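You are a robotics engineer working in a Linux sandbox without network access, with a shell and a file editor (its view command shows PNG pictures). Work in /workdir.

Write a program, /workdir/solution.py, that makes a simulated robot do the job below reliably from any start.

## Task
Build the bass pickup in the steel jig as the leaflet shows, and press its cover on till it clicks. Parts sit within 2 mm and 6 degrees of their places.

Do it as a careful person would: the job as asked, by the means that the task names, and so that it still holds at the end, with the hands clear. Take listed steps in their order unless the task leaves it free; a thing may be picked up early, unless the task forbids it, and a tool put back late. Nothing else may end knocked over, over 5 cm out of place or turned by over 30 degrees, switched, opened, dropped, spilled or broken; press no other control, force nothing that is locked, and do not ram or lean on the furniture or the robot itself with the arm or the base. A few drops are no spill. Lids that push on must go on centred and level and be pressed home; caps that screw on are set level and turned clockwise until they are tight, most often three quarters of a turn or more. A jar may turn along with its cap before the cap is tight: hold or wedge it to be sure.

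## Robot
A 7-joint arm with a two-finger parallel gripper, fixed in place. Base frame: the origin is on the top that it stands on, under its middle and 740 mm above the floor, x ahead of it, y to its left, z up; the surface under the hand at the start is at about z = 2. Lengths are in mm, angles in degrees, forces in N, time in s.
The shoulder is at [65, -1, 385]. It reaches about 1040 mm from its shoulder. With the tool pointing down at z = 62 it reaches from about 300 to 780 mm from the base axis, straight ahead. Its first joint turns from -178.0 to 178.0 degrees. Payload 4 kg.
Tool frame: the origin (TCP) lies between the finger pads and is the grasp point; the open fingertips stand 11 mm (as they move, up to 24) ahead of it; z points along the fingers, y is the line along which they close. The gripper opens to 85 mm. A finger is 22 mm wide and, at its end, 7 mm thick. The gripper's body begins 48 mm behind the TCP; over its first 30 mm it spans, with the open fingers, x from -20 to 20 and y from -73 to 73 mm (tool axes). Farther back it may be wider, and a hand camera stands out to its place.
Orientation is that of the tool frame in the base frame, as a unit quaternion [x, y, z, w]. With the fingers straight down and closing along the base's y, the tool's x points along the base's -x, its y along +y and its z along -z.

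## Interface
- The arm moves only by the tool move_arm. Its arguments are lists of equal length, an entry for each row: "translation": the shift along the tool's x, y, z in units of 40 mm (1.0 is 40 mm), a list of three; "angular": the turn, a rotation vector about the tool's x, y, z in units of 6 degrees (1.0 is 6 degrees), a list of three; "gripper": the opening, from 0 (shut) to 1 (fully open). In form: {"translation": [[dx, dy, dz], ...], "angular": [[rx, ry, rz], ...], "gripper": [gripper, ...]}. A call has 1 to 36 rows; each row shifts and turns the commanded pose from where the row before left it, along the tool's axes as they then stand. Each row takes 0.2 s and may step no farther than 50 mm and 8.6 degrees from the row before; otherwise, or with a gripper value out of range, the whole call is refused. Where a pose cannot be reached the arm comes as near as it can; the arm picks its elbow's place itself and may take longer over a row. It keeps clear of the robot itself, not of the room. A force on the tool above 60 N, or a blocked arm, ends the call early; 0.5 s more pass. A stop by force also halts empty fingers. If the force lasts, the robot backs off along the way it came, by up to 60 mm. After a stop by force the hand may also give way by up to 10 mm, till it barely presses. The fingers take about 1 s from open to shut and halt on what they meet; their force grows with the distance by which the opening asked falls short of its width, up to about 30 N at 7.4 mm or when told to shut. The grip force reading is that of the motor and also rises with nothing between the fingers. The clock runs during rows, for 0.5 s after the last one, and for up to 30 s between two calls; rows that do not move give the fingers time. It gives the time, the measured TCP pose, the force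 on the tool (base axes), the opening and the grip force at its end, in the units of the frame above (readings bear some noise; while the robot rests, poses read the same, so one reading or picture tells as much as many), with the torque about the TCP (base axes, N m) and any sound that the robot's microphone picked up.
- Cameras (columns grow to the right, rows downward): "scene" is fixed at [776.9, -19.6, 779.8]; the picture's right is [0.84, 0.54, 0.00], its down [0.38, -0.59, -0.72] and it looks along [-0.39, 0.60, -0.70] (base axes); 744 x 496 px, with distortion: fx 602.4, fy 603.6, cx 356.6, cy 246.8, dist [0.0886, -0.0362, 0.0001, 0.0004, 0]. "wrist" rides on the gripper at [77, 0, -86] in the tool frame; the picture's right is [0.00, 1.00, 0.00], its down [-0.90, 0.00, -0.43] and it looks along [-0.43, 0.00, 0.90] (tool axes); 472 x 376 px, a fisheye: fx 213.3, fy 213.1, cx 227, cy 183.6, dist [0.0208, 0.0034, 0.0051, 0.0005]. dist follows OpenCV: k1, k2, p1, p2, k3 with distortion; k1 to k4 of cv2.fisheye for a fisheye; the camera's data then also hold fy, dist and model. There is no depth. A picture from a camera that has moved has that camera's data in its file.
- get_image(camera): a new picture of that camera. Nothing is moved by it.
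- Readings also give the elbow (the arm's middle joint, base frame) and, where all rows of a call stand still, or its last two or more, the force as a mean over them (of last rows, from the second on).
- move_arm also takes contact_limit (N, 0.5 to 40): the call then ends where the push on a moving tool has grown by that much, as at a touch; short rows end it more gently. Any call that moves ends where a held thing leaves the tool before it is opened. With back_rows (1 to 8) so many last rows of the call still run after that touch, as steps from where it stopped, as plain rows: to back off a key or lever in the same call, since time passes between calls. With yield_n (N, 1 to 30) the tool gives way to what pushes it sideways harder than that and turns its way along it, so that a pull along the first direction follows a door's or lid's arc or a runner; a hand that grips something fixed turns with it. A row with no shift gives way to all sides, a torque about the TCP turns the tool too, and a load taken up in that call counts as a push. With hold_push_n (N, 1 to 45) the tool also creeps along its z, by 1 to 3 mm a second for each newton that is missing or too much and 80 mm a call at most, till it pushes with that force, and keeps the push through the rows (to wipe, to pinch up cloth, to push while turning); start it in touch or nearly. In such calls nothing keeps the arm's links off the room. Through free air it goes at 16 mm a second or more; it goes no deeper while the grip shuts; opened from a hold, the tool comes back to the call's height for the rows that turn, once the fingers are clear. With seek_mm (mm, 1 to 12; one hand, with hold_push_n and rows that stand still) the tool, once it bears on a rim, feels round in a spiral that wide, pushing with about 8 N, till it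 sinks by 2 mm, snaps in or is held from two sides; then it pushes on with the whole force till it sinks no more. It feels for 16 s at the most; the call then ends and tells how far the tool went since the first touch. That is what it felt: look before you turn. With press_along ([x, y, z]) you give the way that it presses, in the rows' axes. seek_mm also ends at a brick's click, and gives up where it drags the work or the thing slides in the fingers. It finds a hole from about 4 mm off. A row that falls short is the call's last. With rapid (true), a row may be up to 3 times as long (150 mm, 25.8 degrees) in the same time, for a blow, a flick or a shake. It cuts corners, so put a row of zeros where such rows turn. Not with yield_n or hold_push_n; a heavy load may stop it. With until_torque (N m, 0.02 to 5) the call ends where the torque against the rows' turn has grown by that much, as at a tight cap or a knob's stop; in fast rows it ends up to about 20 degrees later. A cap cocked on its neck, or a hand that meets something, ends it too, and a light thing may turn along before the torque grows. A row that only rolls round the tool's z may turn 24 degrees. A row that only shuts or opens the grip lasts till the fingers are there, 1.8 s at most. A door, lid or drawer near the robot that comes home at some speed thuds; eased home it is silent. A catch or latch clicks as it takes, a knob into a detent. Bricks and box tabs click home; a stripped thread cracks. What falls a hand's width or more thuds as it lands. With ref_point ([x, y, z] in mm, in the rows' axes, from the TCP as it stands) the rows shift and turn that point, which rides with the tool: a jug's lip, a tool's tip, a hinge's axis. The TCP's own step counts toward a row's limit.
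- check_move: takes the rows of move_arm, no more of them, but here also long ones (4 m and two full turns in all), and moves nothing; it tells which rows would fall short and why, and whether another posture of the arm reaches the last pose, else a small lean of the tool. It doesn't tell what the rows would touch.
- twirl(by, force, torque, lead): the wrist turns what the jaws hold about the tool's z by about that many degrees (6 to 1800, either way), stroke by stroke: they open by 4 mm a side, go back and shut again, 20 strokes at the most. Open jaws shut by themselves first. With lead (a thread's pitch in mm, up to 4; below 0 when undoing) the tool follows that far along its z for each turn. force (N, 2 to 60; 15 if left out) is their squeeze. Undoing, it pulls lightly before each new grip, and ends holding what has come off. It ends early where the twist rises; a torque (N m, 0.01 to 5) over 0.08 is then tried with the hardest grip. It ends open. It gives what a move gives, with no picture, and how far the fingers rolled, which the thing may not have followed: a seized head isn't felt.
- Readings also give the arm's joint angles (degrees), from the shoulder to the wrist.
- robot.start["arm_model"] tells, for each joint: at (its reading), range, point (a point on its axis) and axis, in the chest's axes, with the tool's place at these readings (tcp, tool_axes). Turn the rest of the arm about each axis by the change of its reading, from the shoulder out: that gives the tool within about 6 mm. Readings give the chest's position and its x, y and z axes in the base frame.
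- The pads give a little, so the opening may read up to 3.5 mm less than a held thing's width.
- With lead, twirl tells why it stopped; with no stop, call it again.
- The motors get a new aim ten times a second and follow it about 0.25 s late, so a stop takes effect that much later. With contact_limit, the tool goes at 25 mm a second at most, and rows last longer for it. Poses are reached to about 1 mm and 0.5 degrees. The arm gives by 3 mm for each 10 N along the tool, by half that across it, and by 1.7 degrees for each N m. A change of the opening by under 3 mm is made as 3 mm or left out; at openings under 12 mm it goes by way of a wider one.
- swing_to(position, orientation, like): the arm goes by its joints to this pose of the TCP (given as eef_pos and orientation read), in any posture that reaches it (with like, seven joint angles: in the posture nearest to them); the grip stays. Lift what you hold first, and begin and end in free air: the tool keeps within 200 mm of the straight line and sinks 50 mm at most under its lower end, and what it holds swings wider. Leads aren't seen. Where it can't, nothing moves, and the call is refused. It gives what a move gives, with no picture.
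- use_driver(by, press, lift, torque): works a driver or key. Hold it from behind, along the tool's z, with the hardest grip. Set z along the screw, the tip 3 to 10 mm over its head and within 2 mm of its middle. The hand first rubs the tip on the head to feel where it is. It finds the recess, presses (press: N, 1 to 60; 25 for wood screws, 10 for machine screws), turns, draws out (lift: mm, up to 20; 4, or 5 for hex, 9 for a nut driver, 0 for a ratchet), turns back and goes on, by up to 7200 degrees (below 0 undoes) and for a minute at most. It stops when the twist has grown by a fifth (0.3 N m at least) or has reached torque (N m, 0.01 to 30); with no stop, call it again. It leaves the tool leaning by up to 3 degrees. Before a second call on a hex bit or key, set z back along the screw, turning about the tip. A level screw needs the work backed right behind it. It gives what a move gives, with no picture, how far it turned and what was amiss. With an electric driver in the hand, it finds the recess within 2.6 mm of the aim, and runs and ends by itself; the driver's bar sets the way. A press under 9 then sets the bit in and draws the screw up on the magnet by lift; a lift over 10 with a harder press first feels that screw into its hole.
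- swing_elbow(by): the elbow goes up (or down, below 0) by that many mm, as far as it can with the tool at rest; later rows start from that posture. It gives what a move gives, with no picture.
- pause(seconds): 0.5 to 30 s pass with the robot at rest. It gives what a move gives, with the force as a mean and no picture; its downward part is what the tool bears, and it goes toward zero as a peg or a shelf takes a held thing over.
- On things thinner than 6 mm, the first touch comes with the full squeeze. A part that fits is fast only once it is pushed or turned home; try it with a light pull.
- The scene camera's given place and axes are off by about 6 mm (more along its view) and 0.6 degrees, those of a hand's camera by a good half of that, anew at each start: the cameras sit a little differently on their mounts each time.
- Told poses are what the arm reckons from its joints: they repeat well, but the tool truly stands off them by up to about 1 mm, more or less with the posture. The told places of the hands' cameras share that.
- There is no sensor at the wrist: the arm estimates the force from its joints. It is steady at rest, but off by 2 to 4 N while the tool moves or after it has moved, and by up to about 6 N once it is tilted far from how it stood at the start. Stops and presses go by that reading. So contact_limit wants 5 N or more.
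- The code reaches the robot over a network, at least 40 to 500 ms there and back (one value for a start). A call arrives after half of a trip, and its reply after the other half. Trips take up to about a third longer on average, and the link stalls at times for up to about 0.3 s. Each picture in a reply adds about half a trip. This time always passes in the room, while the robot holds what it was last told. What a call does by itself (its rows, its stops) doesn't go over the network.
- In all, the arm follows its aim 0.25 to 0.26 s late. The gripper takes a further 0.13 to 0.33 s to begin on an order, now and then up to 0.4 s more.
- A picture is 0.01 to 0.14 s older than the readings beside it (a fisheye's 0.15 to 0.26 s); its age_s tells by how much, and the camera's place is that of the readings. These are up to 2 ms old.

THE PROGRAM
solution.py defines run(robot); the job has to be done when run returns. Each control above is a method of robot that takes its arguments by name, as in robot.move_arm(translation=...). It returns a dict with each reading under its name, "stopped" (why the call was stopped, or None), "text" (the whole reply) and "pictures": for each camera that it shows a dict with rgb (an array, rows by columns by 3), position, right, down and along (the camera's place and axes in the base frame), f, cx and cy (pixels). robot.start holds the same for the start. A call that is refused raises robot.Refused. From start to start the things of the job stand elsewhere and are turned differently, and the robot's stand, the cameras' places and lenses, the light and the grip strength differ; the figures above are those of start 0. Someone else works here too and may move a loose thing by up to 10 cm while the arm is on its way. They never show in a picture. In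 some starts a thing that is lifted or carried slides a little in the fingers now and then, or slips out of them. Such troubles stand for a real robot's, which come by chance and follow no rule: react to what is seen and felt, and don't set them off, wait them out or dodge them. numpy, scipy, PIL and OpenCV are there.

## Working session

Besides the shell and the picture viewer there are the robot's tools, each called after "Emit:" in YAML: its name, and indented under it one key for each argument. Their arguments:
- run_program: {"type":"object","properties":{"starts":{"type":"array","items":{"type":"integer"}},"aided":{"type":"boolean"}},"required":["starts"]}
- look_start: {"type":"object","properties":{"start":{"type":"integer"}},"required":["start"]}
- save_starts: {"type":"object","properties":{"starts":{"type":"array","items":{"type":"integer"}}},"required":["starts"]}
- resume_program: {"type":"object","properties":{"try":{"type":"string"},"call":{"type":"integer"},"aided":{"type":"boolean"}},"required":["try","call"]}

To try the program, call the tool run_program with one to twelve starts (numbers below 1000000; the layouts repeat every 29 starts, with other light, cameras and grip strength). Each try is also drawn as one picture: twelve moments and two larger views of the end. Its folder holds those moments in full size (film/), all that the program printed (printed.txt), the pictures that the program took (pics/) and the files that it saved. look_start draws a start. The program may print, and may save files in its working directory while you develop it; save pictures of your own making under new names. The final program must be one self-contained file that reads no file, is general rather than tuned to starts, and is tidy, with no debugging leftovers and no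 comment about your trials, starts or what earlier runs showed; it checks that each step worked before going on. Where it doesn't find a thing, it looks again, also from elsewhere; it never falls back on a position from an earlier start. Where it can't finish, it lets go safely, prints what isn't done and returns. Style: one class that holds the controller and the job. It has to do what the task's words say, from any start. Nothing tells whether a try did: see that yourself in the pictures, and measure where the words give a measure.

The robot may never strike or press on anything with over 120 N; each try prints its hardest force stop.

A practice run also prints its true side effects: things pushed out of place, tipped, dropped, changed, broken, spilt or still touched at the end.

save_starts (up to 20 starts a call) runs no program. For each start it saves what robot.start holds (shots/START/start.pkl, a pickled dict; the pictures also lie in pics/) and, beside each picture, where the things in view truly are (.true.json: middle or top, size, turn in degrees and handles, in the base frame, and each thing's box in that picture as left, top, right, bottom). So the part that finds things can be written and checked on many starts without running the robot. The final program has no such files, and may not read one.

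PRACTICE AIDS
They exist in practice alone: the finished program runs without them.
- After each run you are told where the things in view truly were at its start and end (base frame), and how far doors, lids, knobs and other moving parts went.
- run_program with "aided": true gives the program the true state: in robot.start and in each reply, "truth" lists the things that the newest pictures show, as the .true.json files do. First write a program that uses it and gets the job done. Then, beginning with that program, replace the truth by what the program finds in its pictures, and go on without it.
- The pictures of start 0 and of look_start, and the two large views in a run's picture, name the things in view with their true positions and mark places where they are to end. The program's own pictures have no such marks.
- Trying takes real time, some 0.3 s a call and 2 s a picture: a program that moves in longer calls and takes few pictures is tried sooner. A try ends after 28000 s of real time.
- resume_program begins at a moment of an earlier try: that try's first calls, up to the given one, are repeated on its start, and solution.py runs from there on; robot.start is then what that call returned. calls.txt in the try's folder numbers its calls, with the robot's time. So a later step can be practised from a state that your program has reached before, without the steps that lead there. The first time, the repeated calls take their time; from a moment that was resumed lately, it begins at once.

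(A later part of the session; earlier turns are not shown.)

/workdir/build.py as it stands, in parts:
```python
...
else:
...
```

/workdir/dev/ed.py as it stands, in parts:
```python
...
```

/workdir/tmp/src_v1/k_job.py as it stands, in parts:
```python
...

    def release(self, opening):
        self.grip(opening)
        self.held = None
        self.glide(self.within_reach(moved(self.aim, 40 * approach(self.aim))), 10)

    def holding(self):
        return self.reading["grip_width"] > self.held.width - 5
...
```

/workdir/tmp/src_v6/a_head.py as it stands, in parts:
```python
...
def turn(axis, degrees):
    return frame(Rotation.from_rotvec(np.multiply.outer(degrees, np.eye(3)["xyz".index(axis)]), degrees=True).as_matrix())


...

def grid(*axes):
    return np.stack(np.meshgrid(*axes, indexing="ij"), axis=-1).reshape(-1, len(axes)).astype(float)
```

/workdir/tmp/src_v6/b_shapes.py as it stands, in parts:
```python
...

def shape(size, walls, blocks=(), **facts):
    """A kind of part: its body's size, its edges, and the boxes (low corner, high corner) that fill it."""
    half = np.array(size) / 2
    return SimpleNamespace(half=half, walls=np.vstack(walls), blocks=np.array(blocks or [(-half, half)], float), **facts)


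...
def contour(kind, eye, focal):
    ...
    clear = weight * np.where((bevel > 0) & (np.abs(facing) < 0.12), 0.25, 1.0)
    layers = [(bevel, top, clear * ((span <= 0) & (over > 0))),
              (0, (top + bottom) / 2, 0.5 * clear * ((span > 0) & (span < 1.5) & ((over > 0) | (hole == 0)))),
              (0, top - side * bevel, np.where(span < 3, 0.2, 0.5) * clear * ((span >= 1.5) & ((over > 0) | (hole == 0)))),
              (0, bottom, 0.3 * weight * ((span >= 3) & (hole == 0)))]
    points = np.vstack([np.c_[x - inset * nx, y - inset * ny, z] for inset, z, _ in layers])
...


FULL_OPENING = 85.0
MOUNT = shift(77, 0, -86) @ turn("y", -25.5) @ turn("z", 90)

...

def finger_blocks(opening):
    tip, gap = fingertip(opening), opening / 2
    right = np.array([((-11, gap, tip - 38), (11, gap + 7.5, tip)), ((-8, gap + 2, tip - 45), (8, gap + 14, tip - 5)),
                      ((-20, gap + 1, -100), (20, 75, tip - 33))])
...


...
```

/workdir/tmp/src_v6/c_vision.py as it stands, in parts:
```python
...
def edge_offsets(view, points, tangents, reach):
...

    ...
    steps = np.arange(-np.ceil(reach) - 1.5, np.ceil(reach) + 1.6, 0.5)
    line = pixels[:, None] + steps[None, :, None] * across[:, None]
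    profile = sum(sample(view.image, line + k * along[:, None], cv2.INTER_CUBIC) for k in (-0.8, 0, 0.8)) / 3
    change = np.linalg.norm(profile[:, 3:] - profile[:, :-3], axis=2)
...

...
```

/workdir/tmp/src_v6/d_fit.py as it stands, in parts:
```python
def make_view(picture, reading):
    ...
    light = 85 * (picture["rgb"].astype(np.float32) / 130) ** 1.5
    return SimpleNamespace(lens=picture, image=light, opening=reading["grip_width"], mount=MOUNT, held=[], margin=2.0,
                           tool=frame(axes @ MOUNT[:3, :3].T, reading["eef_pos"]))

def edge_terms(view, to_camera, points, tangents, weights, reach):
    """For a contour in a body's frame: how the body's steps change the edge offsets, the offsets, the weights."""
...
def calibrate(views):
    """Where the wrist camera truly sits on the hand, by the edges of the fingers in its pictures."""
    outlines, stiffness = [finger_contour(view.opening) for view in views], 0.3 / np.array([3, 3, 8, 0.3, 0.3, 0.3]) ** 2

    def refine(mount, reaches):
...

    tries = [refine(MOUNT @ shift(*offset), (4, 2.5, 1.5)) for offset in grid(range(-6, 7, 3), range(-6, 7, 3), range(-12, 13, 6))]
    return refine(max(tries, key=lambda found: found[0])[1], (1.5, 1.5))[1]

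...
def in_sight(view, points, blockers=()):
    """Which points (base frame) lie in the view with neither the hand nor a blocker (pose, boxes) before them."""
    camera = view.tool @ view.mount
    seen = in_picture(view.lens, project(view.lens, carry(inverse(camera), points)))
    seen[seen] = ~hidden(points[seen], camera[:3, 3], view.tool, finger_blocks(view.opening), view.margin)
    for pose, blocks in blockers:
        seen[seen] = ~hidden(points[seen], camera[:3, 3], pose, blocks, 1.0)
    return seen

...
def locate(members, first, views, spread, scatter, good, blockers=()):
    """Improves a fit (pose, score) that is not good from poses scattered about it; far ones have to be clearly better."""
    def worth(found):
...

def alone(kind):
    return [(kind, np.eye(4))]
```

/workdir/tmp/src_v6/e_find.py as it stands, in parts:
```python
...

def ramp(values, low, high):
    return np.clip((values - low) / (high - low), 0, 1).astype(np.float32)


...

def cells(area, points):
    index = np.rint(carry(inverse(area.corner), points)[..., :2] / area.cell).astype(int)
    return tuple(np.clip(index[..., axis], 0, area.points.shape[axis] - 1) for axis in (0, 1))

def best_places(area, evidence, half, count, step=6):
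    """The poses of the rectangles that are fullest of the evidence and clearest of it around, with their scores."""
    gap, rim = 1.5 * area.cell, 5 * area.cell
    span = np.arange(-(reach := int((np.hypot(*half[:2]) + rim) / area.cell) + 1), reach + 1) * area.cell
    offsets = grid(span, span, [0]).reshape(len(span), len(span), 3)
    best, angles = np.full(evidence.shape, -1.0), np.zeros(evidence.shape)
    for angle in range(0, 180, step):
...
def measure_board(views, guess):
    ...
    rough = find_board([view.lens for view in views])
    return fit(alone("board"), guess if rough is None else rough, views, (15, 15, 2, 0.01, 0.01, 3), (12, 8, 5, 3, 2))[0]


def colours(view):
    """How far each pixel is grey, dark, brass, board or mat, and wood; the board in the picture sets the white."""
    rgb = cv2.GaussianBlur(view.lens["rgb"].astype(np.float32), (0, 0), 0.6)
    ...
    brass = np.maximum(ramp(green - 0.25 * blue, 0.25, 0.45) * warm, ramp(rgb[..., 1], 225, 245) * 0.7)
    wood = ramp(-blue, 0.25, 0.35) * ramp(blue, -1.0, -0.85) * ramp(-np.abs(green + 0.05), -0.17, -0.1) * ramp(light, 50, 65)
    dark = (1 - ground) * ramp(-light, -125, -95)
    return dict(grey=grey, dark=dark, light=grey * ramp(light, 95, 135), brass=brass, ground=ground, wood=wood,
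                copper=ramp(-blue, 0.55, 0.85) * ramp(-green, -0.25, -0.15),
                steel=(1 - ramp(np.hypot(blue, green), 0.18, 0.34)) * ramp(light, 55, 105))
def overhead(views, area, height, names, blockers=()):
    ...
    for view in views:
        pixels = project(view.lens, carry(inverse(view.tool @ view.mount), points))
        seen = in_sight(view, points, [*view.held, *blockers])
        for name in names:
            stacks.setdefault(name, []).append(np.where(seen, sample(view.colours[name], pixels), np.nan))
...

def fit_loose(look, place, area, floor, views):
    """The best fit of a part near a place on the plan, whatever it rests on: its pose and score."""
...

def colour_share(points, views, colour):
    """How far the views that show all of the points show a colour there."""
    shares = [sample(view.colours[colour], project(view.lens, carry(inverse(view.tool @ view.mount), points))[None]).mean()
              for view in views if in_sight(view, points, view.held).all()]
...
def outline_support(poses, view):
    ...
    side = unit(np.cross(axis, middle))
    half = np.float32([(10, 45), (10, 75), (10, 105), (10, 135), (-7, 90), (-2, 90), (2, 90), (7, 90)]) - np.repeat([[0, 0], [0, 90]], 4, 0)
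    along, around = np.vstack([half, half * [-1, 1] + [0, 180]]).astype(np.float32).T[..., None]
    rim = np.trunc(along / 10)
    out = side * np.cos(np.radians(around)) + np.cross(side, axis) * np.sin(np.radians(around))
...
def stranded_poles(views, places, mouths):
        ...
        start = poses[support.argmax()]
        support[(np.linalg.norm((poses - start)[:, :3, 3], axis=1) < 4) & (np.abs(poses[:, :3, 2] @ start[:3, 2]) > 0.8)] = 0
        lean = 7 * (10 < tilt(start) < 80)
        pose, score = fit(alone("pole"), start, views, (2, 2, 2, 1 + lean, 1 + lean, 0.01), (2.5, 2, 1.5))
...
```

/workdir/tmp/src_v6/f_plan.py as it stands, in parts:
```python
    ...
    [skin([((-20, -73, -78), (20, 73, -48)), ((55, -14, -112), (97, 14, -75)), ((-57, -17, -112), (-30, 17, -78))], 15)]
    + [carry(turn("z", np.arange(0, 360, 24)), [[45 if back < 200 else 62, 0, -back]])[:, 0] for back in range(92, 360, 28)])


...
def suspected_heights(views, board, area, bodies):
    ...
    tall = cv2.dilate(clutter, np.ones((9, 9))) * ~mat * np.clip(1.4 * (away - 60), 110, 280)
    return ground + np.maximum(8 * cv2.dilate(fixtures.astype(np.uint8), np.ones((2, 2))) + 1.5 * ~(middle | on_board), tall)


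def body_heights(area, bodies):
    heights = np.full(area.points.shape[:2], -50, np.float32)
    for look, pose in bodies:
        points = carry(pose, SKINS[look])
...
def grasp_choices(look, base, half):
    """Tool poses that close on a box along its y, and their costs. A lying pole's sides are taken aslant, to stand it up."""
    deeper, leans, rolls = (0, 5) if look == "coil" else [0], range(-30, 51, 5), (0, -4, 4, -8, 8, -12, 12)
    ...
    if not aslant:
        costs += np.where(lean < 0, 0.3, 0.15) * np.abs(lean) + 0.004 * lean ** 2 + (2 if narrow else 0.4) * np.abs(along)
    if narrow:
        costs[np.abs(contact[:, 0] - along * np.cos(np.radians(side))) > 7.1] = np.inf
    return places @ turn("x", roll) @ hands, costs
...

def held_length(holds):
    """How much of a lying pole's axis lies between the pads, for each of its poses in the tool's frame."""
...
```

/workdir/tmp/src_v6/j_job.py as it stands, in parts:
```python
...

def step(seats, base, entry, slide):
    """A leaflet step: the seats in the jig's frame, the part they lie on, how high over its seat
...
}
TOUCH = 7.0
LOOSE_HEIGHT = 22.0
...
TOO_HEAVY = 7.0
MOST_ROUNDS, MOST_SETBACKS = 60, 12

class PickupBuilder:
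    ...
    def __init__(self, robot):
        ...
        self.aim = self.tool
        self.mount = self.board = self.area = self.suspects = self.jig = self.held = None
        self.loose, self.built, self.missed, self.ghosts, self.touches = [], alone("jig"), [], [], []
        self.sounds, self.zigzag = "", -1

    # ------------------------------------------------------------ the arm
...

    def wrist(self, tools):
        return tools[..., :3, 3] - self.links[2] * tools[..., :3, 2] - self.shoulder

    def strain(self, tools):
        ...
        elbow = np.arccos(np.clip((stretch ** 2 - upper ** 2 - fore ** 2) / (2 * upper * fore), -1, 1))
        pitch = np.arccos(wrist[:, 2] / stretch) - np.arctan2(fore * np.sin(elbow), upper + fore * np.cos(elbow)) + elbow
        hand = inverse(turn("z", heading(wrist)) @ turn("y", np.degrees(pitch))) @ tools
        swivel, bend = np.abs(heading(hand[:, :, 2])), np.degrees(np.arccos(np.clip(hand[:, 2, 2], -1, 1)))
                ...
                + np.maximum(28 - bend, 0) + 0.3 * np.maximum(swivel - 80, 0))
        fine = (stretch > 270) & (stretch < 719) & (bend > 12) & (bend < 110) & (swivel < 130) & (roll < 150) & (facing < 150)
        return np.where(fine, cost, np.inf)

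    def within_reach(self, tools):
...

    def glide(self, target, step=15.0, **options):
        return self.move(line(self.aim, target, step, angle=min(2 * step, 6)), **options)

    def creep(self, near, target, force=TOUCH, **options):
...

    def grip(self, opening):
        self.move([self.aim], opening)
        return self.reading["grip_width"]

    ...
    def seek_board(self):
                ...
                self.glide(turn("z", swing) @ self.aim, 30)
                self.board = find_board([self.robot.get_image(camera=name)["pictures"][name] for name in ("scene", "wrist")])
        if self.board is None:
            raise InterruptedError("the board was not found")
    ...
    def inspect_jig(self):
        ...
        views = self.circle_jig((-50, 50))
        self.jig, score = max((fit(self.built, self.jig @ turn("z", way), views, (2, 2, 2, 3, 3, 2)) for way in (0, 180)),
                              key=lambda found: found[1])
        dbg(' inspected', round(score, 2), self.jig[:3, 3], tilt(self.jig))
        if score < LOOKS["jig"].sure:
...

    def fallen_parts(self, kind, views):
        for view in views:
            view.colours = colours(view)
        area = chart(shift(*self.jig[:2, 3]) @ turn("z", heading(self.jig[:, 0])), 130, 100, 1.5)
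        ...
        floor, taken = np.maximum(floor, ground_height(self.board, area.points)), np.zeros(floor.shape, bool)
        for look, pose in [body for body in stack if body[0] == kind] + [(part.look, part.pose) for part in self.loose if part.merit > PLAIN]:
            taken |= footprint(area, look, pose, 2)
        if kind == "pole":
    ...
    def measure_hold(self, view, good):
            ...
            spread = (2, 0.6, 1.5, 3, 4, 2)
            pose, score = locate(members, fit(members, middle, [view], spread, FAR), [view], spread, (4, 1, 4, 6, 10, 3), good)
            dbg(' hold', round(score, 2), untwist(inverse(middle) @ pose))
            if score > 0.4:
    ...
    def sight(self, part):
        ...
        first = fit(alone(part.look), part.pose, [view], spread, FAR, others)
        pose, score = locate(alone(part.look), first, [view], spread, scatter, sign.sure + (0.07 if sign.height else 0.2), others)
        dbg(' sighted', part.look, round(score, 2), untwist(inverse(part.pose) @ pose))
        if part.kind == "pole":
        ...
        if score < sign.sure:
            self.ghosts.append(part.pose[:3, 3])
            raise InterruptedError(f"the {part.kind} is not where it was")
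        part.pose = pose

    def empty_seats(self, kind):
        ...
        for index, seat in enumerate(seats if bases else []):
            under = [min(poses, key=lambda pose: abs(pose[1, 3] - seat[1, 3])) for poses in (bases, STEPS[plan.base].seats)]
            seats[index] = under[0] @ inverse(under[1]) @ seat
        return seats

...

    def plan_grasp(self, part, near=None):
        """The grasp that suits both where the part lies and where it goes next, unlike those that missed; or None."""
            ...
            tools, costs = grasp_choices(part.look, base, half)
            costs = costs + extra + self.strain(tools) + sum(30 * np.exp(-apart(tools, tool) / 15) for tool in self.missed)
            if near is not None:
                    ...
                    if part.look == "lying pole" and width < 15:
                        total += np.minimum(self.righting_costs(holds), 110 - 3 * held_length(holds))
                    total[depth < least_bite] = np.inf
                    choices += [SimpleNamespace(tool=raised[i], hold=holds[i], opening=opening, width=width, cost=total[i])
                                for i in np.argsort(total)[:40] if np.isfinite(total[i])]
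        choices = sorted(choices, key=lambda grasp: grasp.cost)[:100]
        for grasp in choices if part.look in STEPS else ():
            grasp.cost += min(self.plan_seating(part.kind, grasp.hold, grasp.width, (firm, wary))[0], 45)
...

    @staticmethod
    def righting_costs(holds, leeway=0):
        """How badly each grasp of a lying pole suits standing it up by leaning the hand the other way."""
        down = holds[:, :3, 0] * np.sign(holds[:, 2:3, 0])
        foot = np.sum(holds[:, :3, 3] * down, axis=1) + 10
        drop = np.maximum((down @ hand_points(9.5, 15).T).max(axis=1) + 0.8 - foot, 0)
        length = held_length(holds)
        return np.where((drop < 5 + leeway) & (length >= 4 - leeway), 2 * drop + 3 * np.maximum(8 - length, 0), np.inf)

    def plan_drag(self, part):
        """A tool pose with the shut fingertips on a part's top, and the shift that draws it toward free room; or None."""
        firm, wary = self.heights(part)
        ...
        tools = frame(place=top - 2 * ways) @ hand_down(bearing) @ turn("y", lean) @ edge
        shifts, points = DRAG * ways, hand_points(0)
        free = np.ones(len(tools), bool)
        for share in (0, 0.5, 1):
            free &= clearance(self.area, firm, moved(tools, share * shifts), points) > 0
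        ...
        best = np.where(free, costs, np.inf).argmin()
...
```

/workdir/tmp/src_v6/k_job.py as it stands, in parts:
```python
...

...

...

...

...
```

```bash
cd /workdir/dev; cat > e_tmp.py <<'EOF'
from ed import *
A,B,C,D,E,F,J,K='a_head.py b_shapes.py c_vision.py d_fit.py e_find.py f_plan.py j_job.py k_job.py'.split()
sub(A,'''    return frame(Rotation.from_rotvec(np.multiply.outer(degrees, np.eye(3)["xyz".index(axis)]), degrees=True).as_matrix())
''','''    """A turn about a named axis, or a stack of them for many angles."""
    vectors = np.multiply.outer(degrees, np.eye(3)["xyz".index(axis)])
    return frame(Rotation.from_rotvec(vectors, degrees=True).as_matrix())
''')
sub(A,'''def grid(*axes):
''','''def grid(*axes):
    """All combinations of the values on the axes, a row for each."""
''')
sub(B,'''def shape(size, walls, blocks=(), **facts):''','''def shape(size, walls, blocks=()):''')
sub(B,'''np.array(blocks or [(-half, half)], float), **facts)''','''np.array(blocks or [(-half, half)], float))''')
sub(B,'''    layers = [(bevel, top, clear * ((span <= 0) & (over > 0))),
              (0, (top + bottom) / 2, 0.5 * clear * ((span > 0) & (span < 1.5) & ((over > 0) | (hole == 0)))),
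              (0, top - side * bevel, np.where(span < 3, 0.2, 0.5) * clear * ((span >= 1.5) & ((over > 0) | (hole == 0)))),
''','''    exposed = (over > 0) | (hole == 0)
    layers = [(bevel, top, clear * ((span <= 0) & (over > 0))),
              (0, (top + bottom) / 2, 0.5 * clear * ((span > 0) & (span < 1.5) & exposed)),
              (0, top - side * bevel, np.where(span < 3, 0.2, 0.5) * clear * ((span >= 1.5) & exposed)),
''')
sub(B,'''def finger_blocks(opening):
''','''def finger_blocks(opening):
    """Boxes in the tool's frame that cover the fingers and the gripper's body."""
''')
sub(B,'''MOUNT = shift(77, 0, -86) @ turn("y", -25.5) @ turn("z", 90)''','''MOUNT = shift(77, 0, -86) @ turn("y", -25.5) @ turn("z", 90)   # the wrist camera in the tool's frame, as designed''')
sub(D,'''def edge_terms(view,''','''def pixels_in(view, points):
    """Where a view shows points that are given in the base frame."""
    return project(view.lens, carry(inverse(view.tool @ view.mount), points))


def edge_terms(view,''')
sub(D,'''    outlines, stiffness = [finger_contour(view.opening) for view in views], 0.3 / np.array([3, 3, 8, 0.3, 0.3, 0.3]) ** 2
''','''    outlines = [finger_contour(view.opening) for view in views]
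    stiffness = 0.3 / np.array([3, 3, 8, 0.3, 0.3, 0.3]) ** 2
''')
sub(D,'''    tries = [refine(MOUNT @ shift(*offset), (4, 2.5, 1.5)) for offset in grid(range(-6, 7, 3), range(-6, 7, 3), range(-12, 13, 6))]
''','''    starts = MOUNT @ frame(place=grid(range(-6, 7, 3), range(-6, 7, 3), range(-12, 13, 6)))
    tries = [refine(start, (4, 2.5, 1.5)) for start in starts]
''')
sub(D,'''    camera = view.tool @ view.mount
    seen = in_picture(view.lens, project(view.lens, carry(inverse(camera), points)))
    seen[seen] = ~hidden(points[seen], camera[:3, 3], view.tool, finger_blocks(view.opening), view.margin)
    for pose, blocks in blockers:
        seen[seen] = ~hidden(points[seen], camera[:3, 3], pose, blocks, 1.0)
''','''    eye, seen = (view.tool @ view.mount)[:3, 3], in_picture(view.lens, pixels_in(view, points))
    seen[seen] = ~hidden(points[seen], eye, view.tool, finger_blocks(view.opening), 2.0)
    for pose, blocks in blockers:
        seen[seen] = ~hidden(points[seen], eye, pose, blocks, 1.0)
''')
sub(D,'''mount=MOUNT, held=[], margin=2.0,''','''mount=MOUNT, held=[],''')
sub(D,'''    """Improves a fit (pose, score) that is not good from poses scattered about it; far ones have to be clearly better."""''','''    """Improves a poor fit (pose, score) from poses scattered about it; far ones have to be clearly better."""''')
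sub(D,'''def alone(kind):
''','''def alone(kind):
    """A group of one part."""
''')
sub(E,'''def ramp(values, low, high):
''','''def ramp(values, low, high):
    """Goes from 0 to 1 as the values go from low to high."""
''')
sub(E,'''def cells(area, points):
''','''def cells(area, points):
    """The raster's indices under points."""
''')
sub(E,'''    gap, rim = 1.5 * area.cell, 5 * area.cell
    span = np.arange(-(reach := int((np.hypot(*half[:2]) + rim) / area.cell) + 1), reach + 1) * area.cell
''','''    gap, rim = 1.5 * area.cell, 5 * area.cell
    reach = int((np.hypot(*half[:2]) + rim) / area.cell) + 1
    span = np.arange(-reach, reach + 1) * area.cell
''')
sub(E,'''    return fit(alone("board"), guess if rough is None else rough, views, (15, 15, 2, 0.01, 0.01, 3), (12, 8, 5, 3, 2))[0]
''','''    start = guess if rough is None else rough
    return fit(alone("board"), start, views, (15, 15, 2, 0.01, 0.01, 3), (12, 8, 5, 3, 2))[0]
''')
sub(E,'''    wood = ramp(-blue, 0.25, 0.35) * ramp(blue, -1.0, -0.85) * ramp(-np.abs(green + 0.05), -0.17, -0.1) * ramp(light, 50, 65)
''','''    brown = ramp(-blue, 0.25, 0.35) * ramp(blue, -1.0, -0.85) * ramp(-np.abs(green + 0.05), -0.17, -0.1)
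''')
sub(E,'''    return dict(grey=grey, dark=dark, light=grey * ramp(light, 95, 135), brass=brass, ground=ground, wood=wood,
                copper=''','''    return dict(grey=grey, dark=dark, light=grey * ramp(light, 95, 135), brass=brass, ground=ground,
                wood=brown * ramp(light, 50, 65), copper=''')
sub(E,'''    """How far each pixel is grey, dark, brass, board or mat, and wood; the board in the picture sets the white."""''','''    """How far each pixel has the colours of the parts and the table; the board in the picture sets the white."""''')
sub(E,'''        pixels = project(view.lens, carry(inverse(view.tool @ view.mount), points))
        seen = in_sight(view, points, [*view.held, *blockers])
''','''        pixels, seen = pixels_in(view, points), in_sight(view, points, [*view.held, *blockers])
''')
cut(E,'def fit_loose(','def colour_share(','''def stances(look, grounds, top):
    """The ways in which a part may rest over a place, given the levels about its middle and the highest under it."""
    half = SHAPES[look].half
    if "pole" in look:
        return [shift(z=ground + half[2]) for ground in grounds]
    if look == "lying coil":
        return [shift(z=ground + half[1]) @ turn("x", 90) for ground in grounds]
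    ways = [shift(z=top + half[2] + rise) for rise in (-8, 0, 8)]
    ways += [shift(z=top + half[2] + rise) @ turn(axis, angle)
             for rise in (-3, 5) for axis in "xy" for angle in (-14, 14)]
    if look == "coil":
        ways += [shift(0, aside, top + 3) @ turn("x", angle) for aside in (-4, 4) for angle in (-40, -25, 25, 40)]
    if look == "cover":
        ways += [shift(z=top - 2) @ turn("x", angle) for angle in (-28, 28)]
    return ways


def fit_loose(look, place, area, floor, views):
    """The best fit of a part near a place on the plan, whatever it rests on: its pose and score."""
    half, spread, flat = SHAPES[look].half, LOOKS[look].spread, moved(place, -place[2, 3] * UP)
    grounds = np.unique(floor[cells(area, carry(flat, grid((-6, 0, 6), (-6, 0, 6), [0])))].round())
    top = floor[cells(area, carry(flat, grid(np.linspace(-1, 1, 9), (-1, 0, 1), [0]) * half))].max()

    def weighed(found):
        pose, score = found
        if "pole" not in look:
            return found
        misfit = np.abs(floor[cells(area, carry(pose, grid((-2, 2), (-2, 2), [0])))] + half[2] - pose[2, 3]).min()
        return pose, score * (1 - 0.7 * ramp(misfit, 3, 7))

    reaches = (3, 2) if "pole" in look else (6, 4, 2.5)
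    rough = [fit(alone(look), flat @ stance, views, spread, reaches) for stance in stances(look, grounds, top)]
    rough.sort(key=lambda found: -found[1] * ("lying" in look or tilt(found[0]) < 50))
    fine = [weighed(fit(alone(look), pose, views, spread, (2, 1.5, 1.5))) for pose, _ in rough[:3]]
    best = max(fine, key=lambda found: found[1])
    return best if LOOKS[look].height else locate(alone(look), best, views, spread, (14, 5, 5, 12, 12, 10), 0.7)


''')
sub(E,'''sample(view.colours[colour], project(view.lens, carry(inverse(view.tool @ view.mount), points))[None]).mean()''','''sample(view.colours[colour], pixels_in(view, points)[None]).mean()''')
sub(E,'''    half = np.float32([(10, 45), (10, 75), (10, 105), (10, 135), (-7, 90), (-2, 90), (2, 90), (7, 90)]) - np.repeat([[0, 0], [0, 90]], 4, 0)
    along, around = np.vstack([half, half * [-1, 1] + [0, 180]]).astype(np.float32).T[..., None]
''','''    end_and_flank = np.array([(10, 45), (10, 75), (10, 105), (10, 135), (-7, 0), (-2, 0), (2, 0), (7, 0)])
    along, around = np.vstack([end_and_flank, end_and_flank * [-1, 1] + [0, 180]]).astype(np.float32).T[..., None]
''')
sub(E,'''        support[(np.linalg.norm((poses - start)[:, :3, 3], axis=1) < 4) & (np.abs(poses[:, :3, 2] @ start[:3, 2]) > 0.8)] = 0
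''','''        close = np.linalg.norm((poses - start)[:, :3, 3], axis=1) < 4
        support[close & (np.abs(poses[:, :3, 2] @ start[:3, 2]) > 0.8)] = 0
''')
sub(F,'''    + [carry(turn("z", np.arange(0, 360, 24)), [[45 if back < 200 else 62, 0, -back]])[:, 0] for back in range(92, 360, 28)])''','''    + [carry(turn("z", np.arange(0, 360, 24)), [[45 if back < 200 else 62, 0, -back]])[:, 0]
       for back in range(92, 360, 28)])''')
sub(F,'''    return ground + np.maximum(8 * cv2.dilate(fixtures.astype(np.uint8), np.ones((2, 2))) + 1.5 * ~(middle | on_board), tall)
''','''    low = 8 * cv2.dilate(fixtures.astype(np.uint8), np.ones((2, 2))) + 1.5 * ~(middle | on_board)
    return ground + np.maximum(low, tall)
''')
sub(F,'''def body_heights(area, bodies):
''','''def body_heights(area, bodies):
    """A height map of bodies (look, pose)."""
''')
sub(F,'''    """Tool poses that close on a box along its y, and their costs. A lying pole's sides are taken aslant, to stand it up."""''','''    """Tool poses that close on a box along its y, and their costs. A lying pole is taken aslant, to stand it up."""''')
sub(F,'''        costs += np.where(lean < 0, 0.3, 0.15) * np.abs(lean) + 0.004 * lean ** 2 + (2 if narrow else 0.4) * np.abs(along)
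''','''        costs += np.where(lean < 0, 0.3, 0.15) * np.abs(lean) + 0.004 * lean ** 2
        costs += (2 if narrow else 0.4) * np.abs(along)
''')
sub(F,'''def held_length(holds):''','''def righting_costs(holds, leeway=0):
    """How badly each grasp of a lying pole suits standing it up by leaning the hand the other way."""
    down = holds[:, :3, 0] * np.sign(holds[:, 2:3, 0])
    foot = np.sum(holds[:, :3, 3] * down, axis=1) + 10
    drop = np.maximum((down @ hand_points(9.5, 15).T).max(axis=1) + 0.8 - foot, 0)
    length = held_length(holds)
    return np.where((drop < 5 + leeway) & (length >= 4 - leeway), 2 * drop + 3 * np.maximum(8 - length, 0), np.inf)


def held_length(holds):''')
cut(J,'    @staticmethod\n    def righting_costs','    def plan_drag','')
sub(J,'self.righting_costs(holds)','righting_costs(holds)')
sub(J,'self.righting_costs(hold[None], 2)','righting_costs(hold[None], 2)')
sub(J,'''def step(seats,''','''def leaflet_step(seats,''')
for k in ("magnet","plate","coil","pole","cover"): sub(J,'"%s": step('%k,'"%s": leaflet_step('%k)
cut(J,'TOUCH = 7.0','MOST_ROUNDS','''TOUCH = 7.0                         # N, the push that ends a careful move
TOO_HEAVY = 7.0                     # N, more than any loose part weighs
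LOOSE_HEIGHT = 22.0                 # how high an unseen part may stand on the board
LET_GO = 5.5                        # by how much the fingers open to free a part
DRAG = 24.0                         # how far a part is raked out of a corner
PRESS_OPENING = 74.0                # sets the fingertips on the cover's ends
FELT_HOME, FELT_EMPTY = 1.8, -3.8   # a top is felt lower than this if the part is home, or if it is not there
''')
sub(J,'''        pitch = np.arccos(wrist[:, 2] / stretch) - np.arctan2(fore * np.sin(elbow), upper + fore * np.cos(elbow)) + elbow
''','''        lift = np.arctan2(fore * np.sin(elbow), upper + fore * np.cos(elbow))
        pitch = np.arccos(wrist[:, 2] / stretch) - lift + elbow
''')
sub(J,'''        fine = (stretch > 270) & (stretch < 719) & (bend > 12) & (bend < 110) & (swivel < 130) & (roll < 150) & (facing < 150)
        return np.where(fine, cost, np.inf)
''','''        reachable = (stretch > 270) & (stretch < 719) & (facing < 150)
        return np.where(reachable & (bend > 12) & (bend < 110) & (swivel < 130) & (roll < 150), cost, np.inf)
''')
sub(J,'''                self.board = find_board([self.robot.get_image(camera=name)["pictures"][name] for name in ("scene", "wrist")])
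''','''                pictures = [self.robot.get_image(camera=name)["pictures"][name] for name in ("scene", "wrist")]
                self.board = find_board(pictures)
''')
sub(J,'''        self.jig, score = max((fit(self.built, self.jig @ turn("z", way), views, (2, 2, 2, 3, 3, 2)) for way in (0, 180)),
                              key=lambda found: found[1])
''','''        fits = [fit(self.built, self.jig @ turn("z", way), views, (2, 2, 2, 3, 3, 2)) for way in (0, 180)]
        self.jig, score = max(fits, key=lambda found: found[1])
''')
sub(J,'''    def fallen_parts(self, kind, views):
''','''    def fallen_parts(self, kind, views):
        """The parts of a kind, other than the known ones, that close views show on and around the jig."""
''')
sub(J,'''        for look, pose in [body for body in stack if body[0] == kind] + [(part.look, part.pose) for part in self.loose if part.merit > PLAIN]:
''','''        plain = [(part.look, part.pose) for part in self.loose if part.merit > PLAIN]
        for look, pose in [body for body in stack if body[0] == kind] + plain:
''')
sub(J,'''            pose, score = locate(members, fit(members, middle, [view], spread, FAR), [view], spread, (4, 1, 4, 6, 10, 3), good)
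''','''            first = fit(members, middle, [view], spread, FAR)
            pose, score = locate(members, first, [view], spread, (4, 1, 4, 6, 10, 3), good)
''')
sub(J,'''        pose, score = locate(alone(part.look), first, [view], spread, scatter, sign.sure + (0.07 if sign.height else 0.2), others)
''','''        good = sign.sure + (0.07 if sign.height else 0.2)
        pose, score = locate(alone(part.look), first, [view], spread, scatter, good, others)
''')
sub(J,'''            under = [min(poses, key=lambda pose: abs(pose[1, 3] - seat[1, 3])) for poses in (bases, STEPS[plan.base].seats)]
            seats[index] = under[0] @ inverse(under[1]) @ seat
''','''            built, drawn = (min(poses, key=lambda pose: abs(pose[1, 3] - seat[1, 3]))
                            for poses in (bases, STEPS[plan.base].seats))
            seats[index] = built @ inverse(drawn) @ seat
''')
sub(J,'''    def plan_grasp(self''','''    def repeat_costs(self, tools):
        """How much tool poses are like those that have missed."""
        return sum(30 * np.exp(-apart(tools, tool) / 15) for tool in self.missed)

    def plan_grasp(self''')
sub(J,'''self.strain(tools) + sum(30 * np.exp(-apart(tools, tool) / 15) for tool in self.missed)''','''self.strain(tools) + self.repeat_costs(tools)''')
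sub(J,'''sum(30 * np.exp(-apart(moved(tools, shifts), tool) / 15) for tool in self.missed)''','''self.repeat_costs(moved(tools, shifts))''')
sub(J,'''                    choices += [SimpleNamespace(tool=raised[i], hold=holds[i], opening=opening, width=width, cost=total[i])
                                for i in np.argsort(total)[:40] if np.isfinite(total[i])]
''','''                    choices += [
                        SimpleNamespace(tool=raised[i], hold=holds[i], opening=opening, width=width, cost=total[i])
                        for i in np.argsort(total)[:40] if np.isfinite(total[i])]
''')
sub(J,'''        """A tool pose with the shut fingertips on a part's top, and the shift that draws it toward free room; or None."""''','''        """A tool pose with the shut fingertips on a part's top, and a shift that draws it to free room; or None."""''')
sub(J,'''        shifts, points = DRAG * ways, hand_points(0)
''','''        shifts, points, core = DRAG * ways, hand_points(0), 0.6 * ROUGH_SKINS[part.look]
''')
sub(J,'''(0.3 + 0.7 * share) * shifts), 0.6 * ROUGH_SKINS[part.look]) > 0''','''(0.3 + 0.7 * share) * shifts), core) > 0''')
sub(J,'''        stances, half, height = turn("x", np.array([0]))''','''        tips, half, height = turn("x", np.array([0]))''')
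sub(J,'''            stances, height = turn("x", np.array([48, -48]))''','''            tips, height = turn("x", np.array([48, -48]))''')
sub(J,'''            stances = turn("y",''','''            tips = turn("y",''')
sub(J,'''axis=1), len(stances))''','''axis=1), len(tips))''')
sub(J,'''None] @ stances)''','''None] @ tips)''')
sub(J,'''        crowding = np.repeat(''','''        if not level.any():
            return None
        crowding = np.repeat(''')
sub(J,'''    def wrist(self, tools):
''','''    def wrist(self, tools):
        """The way from the shoulder to the wrist for tool poses."""
''')
sub(J,'''    def glide(self, target, step=15.0, **options):
''','''    def glide(self, target, step=15.0, **options):
        """Goes straight to a pose in rows of that length."""
''')
sub(J,'''    def grip(self, opening):
''','''    def grip(self, opening):
        """Opens or shuts the fingers, and tells the opening that they reach."""
''')
sub(J,'''        self.mount = self.board = self.area = self.suspects = self.jig = self.held = None
        self.loose, self.built, self.missed, self.ghosts, self.touches = [], alone("jig"), [], [], []
        self.sounds, self.zigzag = "", -1
''','''        self.mount = self.board = self.jig = None   # measured poses of the wrist camera, the board and the jig
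        self.area = self.suspects = None            # a raster of the table, and how high unknown things may stand
        self.held, self.loose = None, []
        self.built = alone("jig")                   # kinds and poses, in the jig's frame, of what is in place
        self.missed, self.ghosts = [], []           # tool poses that took nothing, places where no part was
        self.touches = []                           # the heights at which seated parts were felt
        self.sounds, self.zigzag = "", -1
''')
sub(K,'''    def release(self, opening, height=40):
        self.grip(opening)
        self.held = None
        self.glide(self.within_reach(moved(self.aim, height * approach(self.aim))), 8)
''','''    def release(self, opening):
        """Lets go and draws the fingers off."""
        self.grip(opening)
        self.held = None
        self.glide(self.within_reach(moved(self.aim, 40 * approach(self.aim))), 8)
''')
sub(K,'''                return self.ghosts.append(part.pose[:3, 3])
''','''                self.ghosts.append(part.pose[:3, 3])
                return
''')
sub(K,'''                return self.built.append((part.kind, lying))
''','''                self.built.append((part.kind, lying))
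                return
''')
sub(K,'''            return self.built.append((kind, seat))
''','''            self.built.append((kind, seat))
            return
''')
sub(K,'''                return self.install(seat)
''','''                self.install(seat)
                return
''')
sub(K,'''            choice = next(((part, grasp) for part in parts if (grasp := self.plan_grasp(part))), None)
            if not parts:
                raise InterruptedError(f"no {kind} was found")
''','''            if not parts:
                raise InterruptedError(f"no {kind} was found")
            choice = next(((part, grasp) for part in parts if (grasp := self.plan_grasp(part))), None)
''')
sub(K,'''        if self.held and self.holding():
            with contextlib.suppress(InterruptedError, self.robot.Refused):
                self.park()
''','''        for _ in range(3):
            if self.held and self.holding():
                with contextlib.suppress(InterruptedError, self.robot.Refused):
                    self.park()
''')
sub(K,'''    def build(self):
''','''    def build(self):
        """Fits the parts in order, takes stock again after each setback, and tells what is left undone."""
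''')
EOF
grep -n "margin" ../src/*.py *.py | grep -v "def \|GRIPS" | grep "\.margin"; python e_tmp.py && cd .. && python build.py final && awk 'length>120 {print FNR": "length": "$0}' solution.py; grep -n dbg solution.py
```

```text
../src/d_fit.py:41:    seen[seen] = ~hidden(points[seen], camera[:3, 3], view.tool, finger_blocks(view.opening), view.margin)
e_tmp.py:43:    seen[seen] = ~hidden(points[seen], camera[:3, 3], view.tool, finger_blocks(view.opening), view.margin)
replay.py:43:        c=min(B,key=lambda k:abs(k-c)); V[c].mount=B[c]['mount']; V[c].margin=0.3; ims.append(overlay(V[c],B[c],box,z))
t8.py:5:    d,B=beliefs(name); V={v.call:v for v in tap_views(d+'/tap.pkl')}; v=V[c]; v.mount=B[c]['mount']; v.margin=0.3
final 1589 lines
```

```bash
cd /workdir; cp -r src tmp/src_v7; python build.py final; python - <<'EOF'
import ast,re
s=open('/workdir/solution.py').read(); t=ast.parse(s)
names=[n.id for n in ast.walk(t) if isinstance(n,ast.Name) and isinstance(n.ctx,ast.Load)]+[n.attr for n in ast.walk(t) if isinstance(n,ast.Attribute)]
for n in ast.walk(t):
    if isinstance(n,ast.FunctionDef):
        if n.name not in names: print('unused def',n.name)
        st={m.id for m in ast.walk(n) if isinstance(m,ast.Name) and isinstance(m.ctx,ast.Store)}|{a.arg for a in n.args.args}
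        ld={m.id for m in ast.walk(n) if isinstance(m,ast.Name) and isinstance(m.ctx,ast.Load)}
        if st-ld-{'_'}: print(n.name,'unused',st-ld-{'_'})
for n in t.body:
    if isinstance(n,ast.Assign):
        for m in ast.walk(n.targets[0]):
            if isinstance(m,ast.Name) and m.id not in names: print('unused const',m.id)
import builtins,importlib.util
spec=importlib.util.spec_from_file_location('s','/workdir/solution.py'); m=importlib.util.module_from_spec(spec); spec.loader.exec_module(m)
for n in ast.walk(t):
    if isinstance(n,ast.FunctionDef) and n.col_offset<=4:
        st={x.id for x in ast.walk(n) if isinstance(x,ast.Name) and isinstance(x.ctx,ast.Store)}|{a.arg for x in ast.walk(n) if isinstance(x,ast.arguments) for a in x.args+[x.vararg,x.kwarg] if a}|{x.name for x in ast.walk(n) if isinstance(x,(ast.FunctionDef,ast.ExceptHandler))}
        ld={x.id for x in ast.walk(n) if isinstance(x,ast.Name) and isinstance(x.ctx,ast.Load)}
        miss=[x for x in ld-st if not hasattr(m,x) and not hasattr(builtins,x)]
        if miss: print(n.name,'undefined',miss)
        sh=[x for x in st if callable(getattr(m,x,None)) and x!=n.name]
        if sh: print(n.name,'shadows',sh)
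EOF
```

```text
final 1589 lines
unused def run
unused def __init__
edge_offsets shadows ['line']
refine undefined ['stiffness', 'outlines', 'views']
worth undefined ['first', 'scatter']
weighed undefined ['look', 'half', 'area', 'floor']
```

```bash
cd /workdir/dev; cat > e_tmp.py <<'EOF'
from ed import *
sub('c_vision.py','    line = pixels[:, None]','    scan = pixels[:, None]')
sub('c_vision.py','sample(view.image, line + k','sample(view.image, scan + k')
EOF
python e_tmp.py; cd ..; python build.py final; cp -r src/. tmp/src_v7/; cp solution.py tmp/final_v7.py
```

```text
final 1589 lines
```

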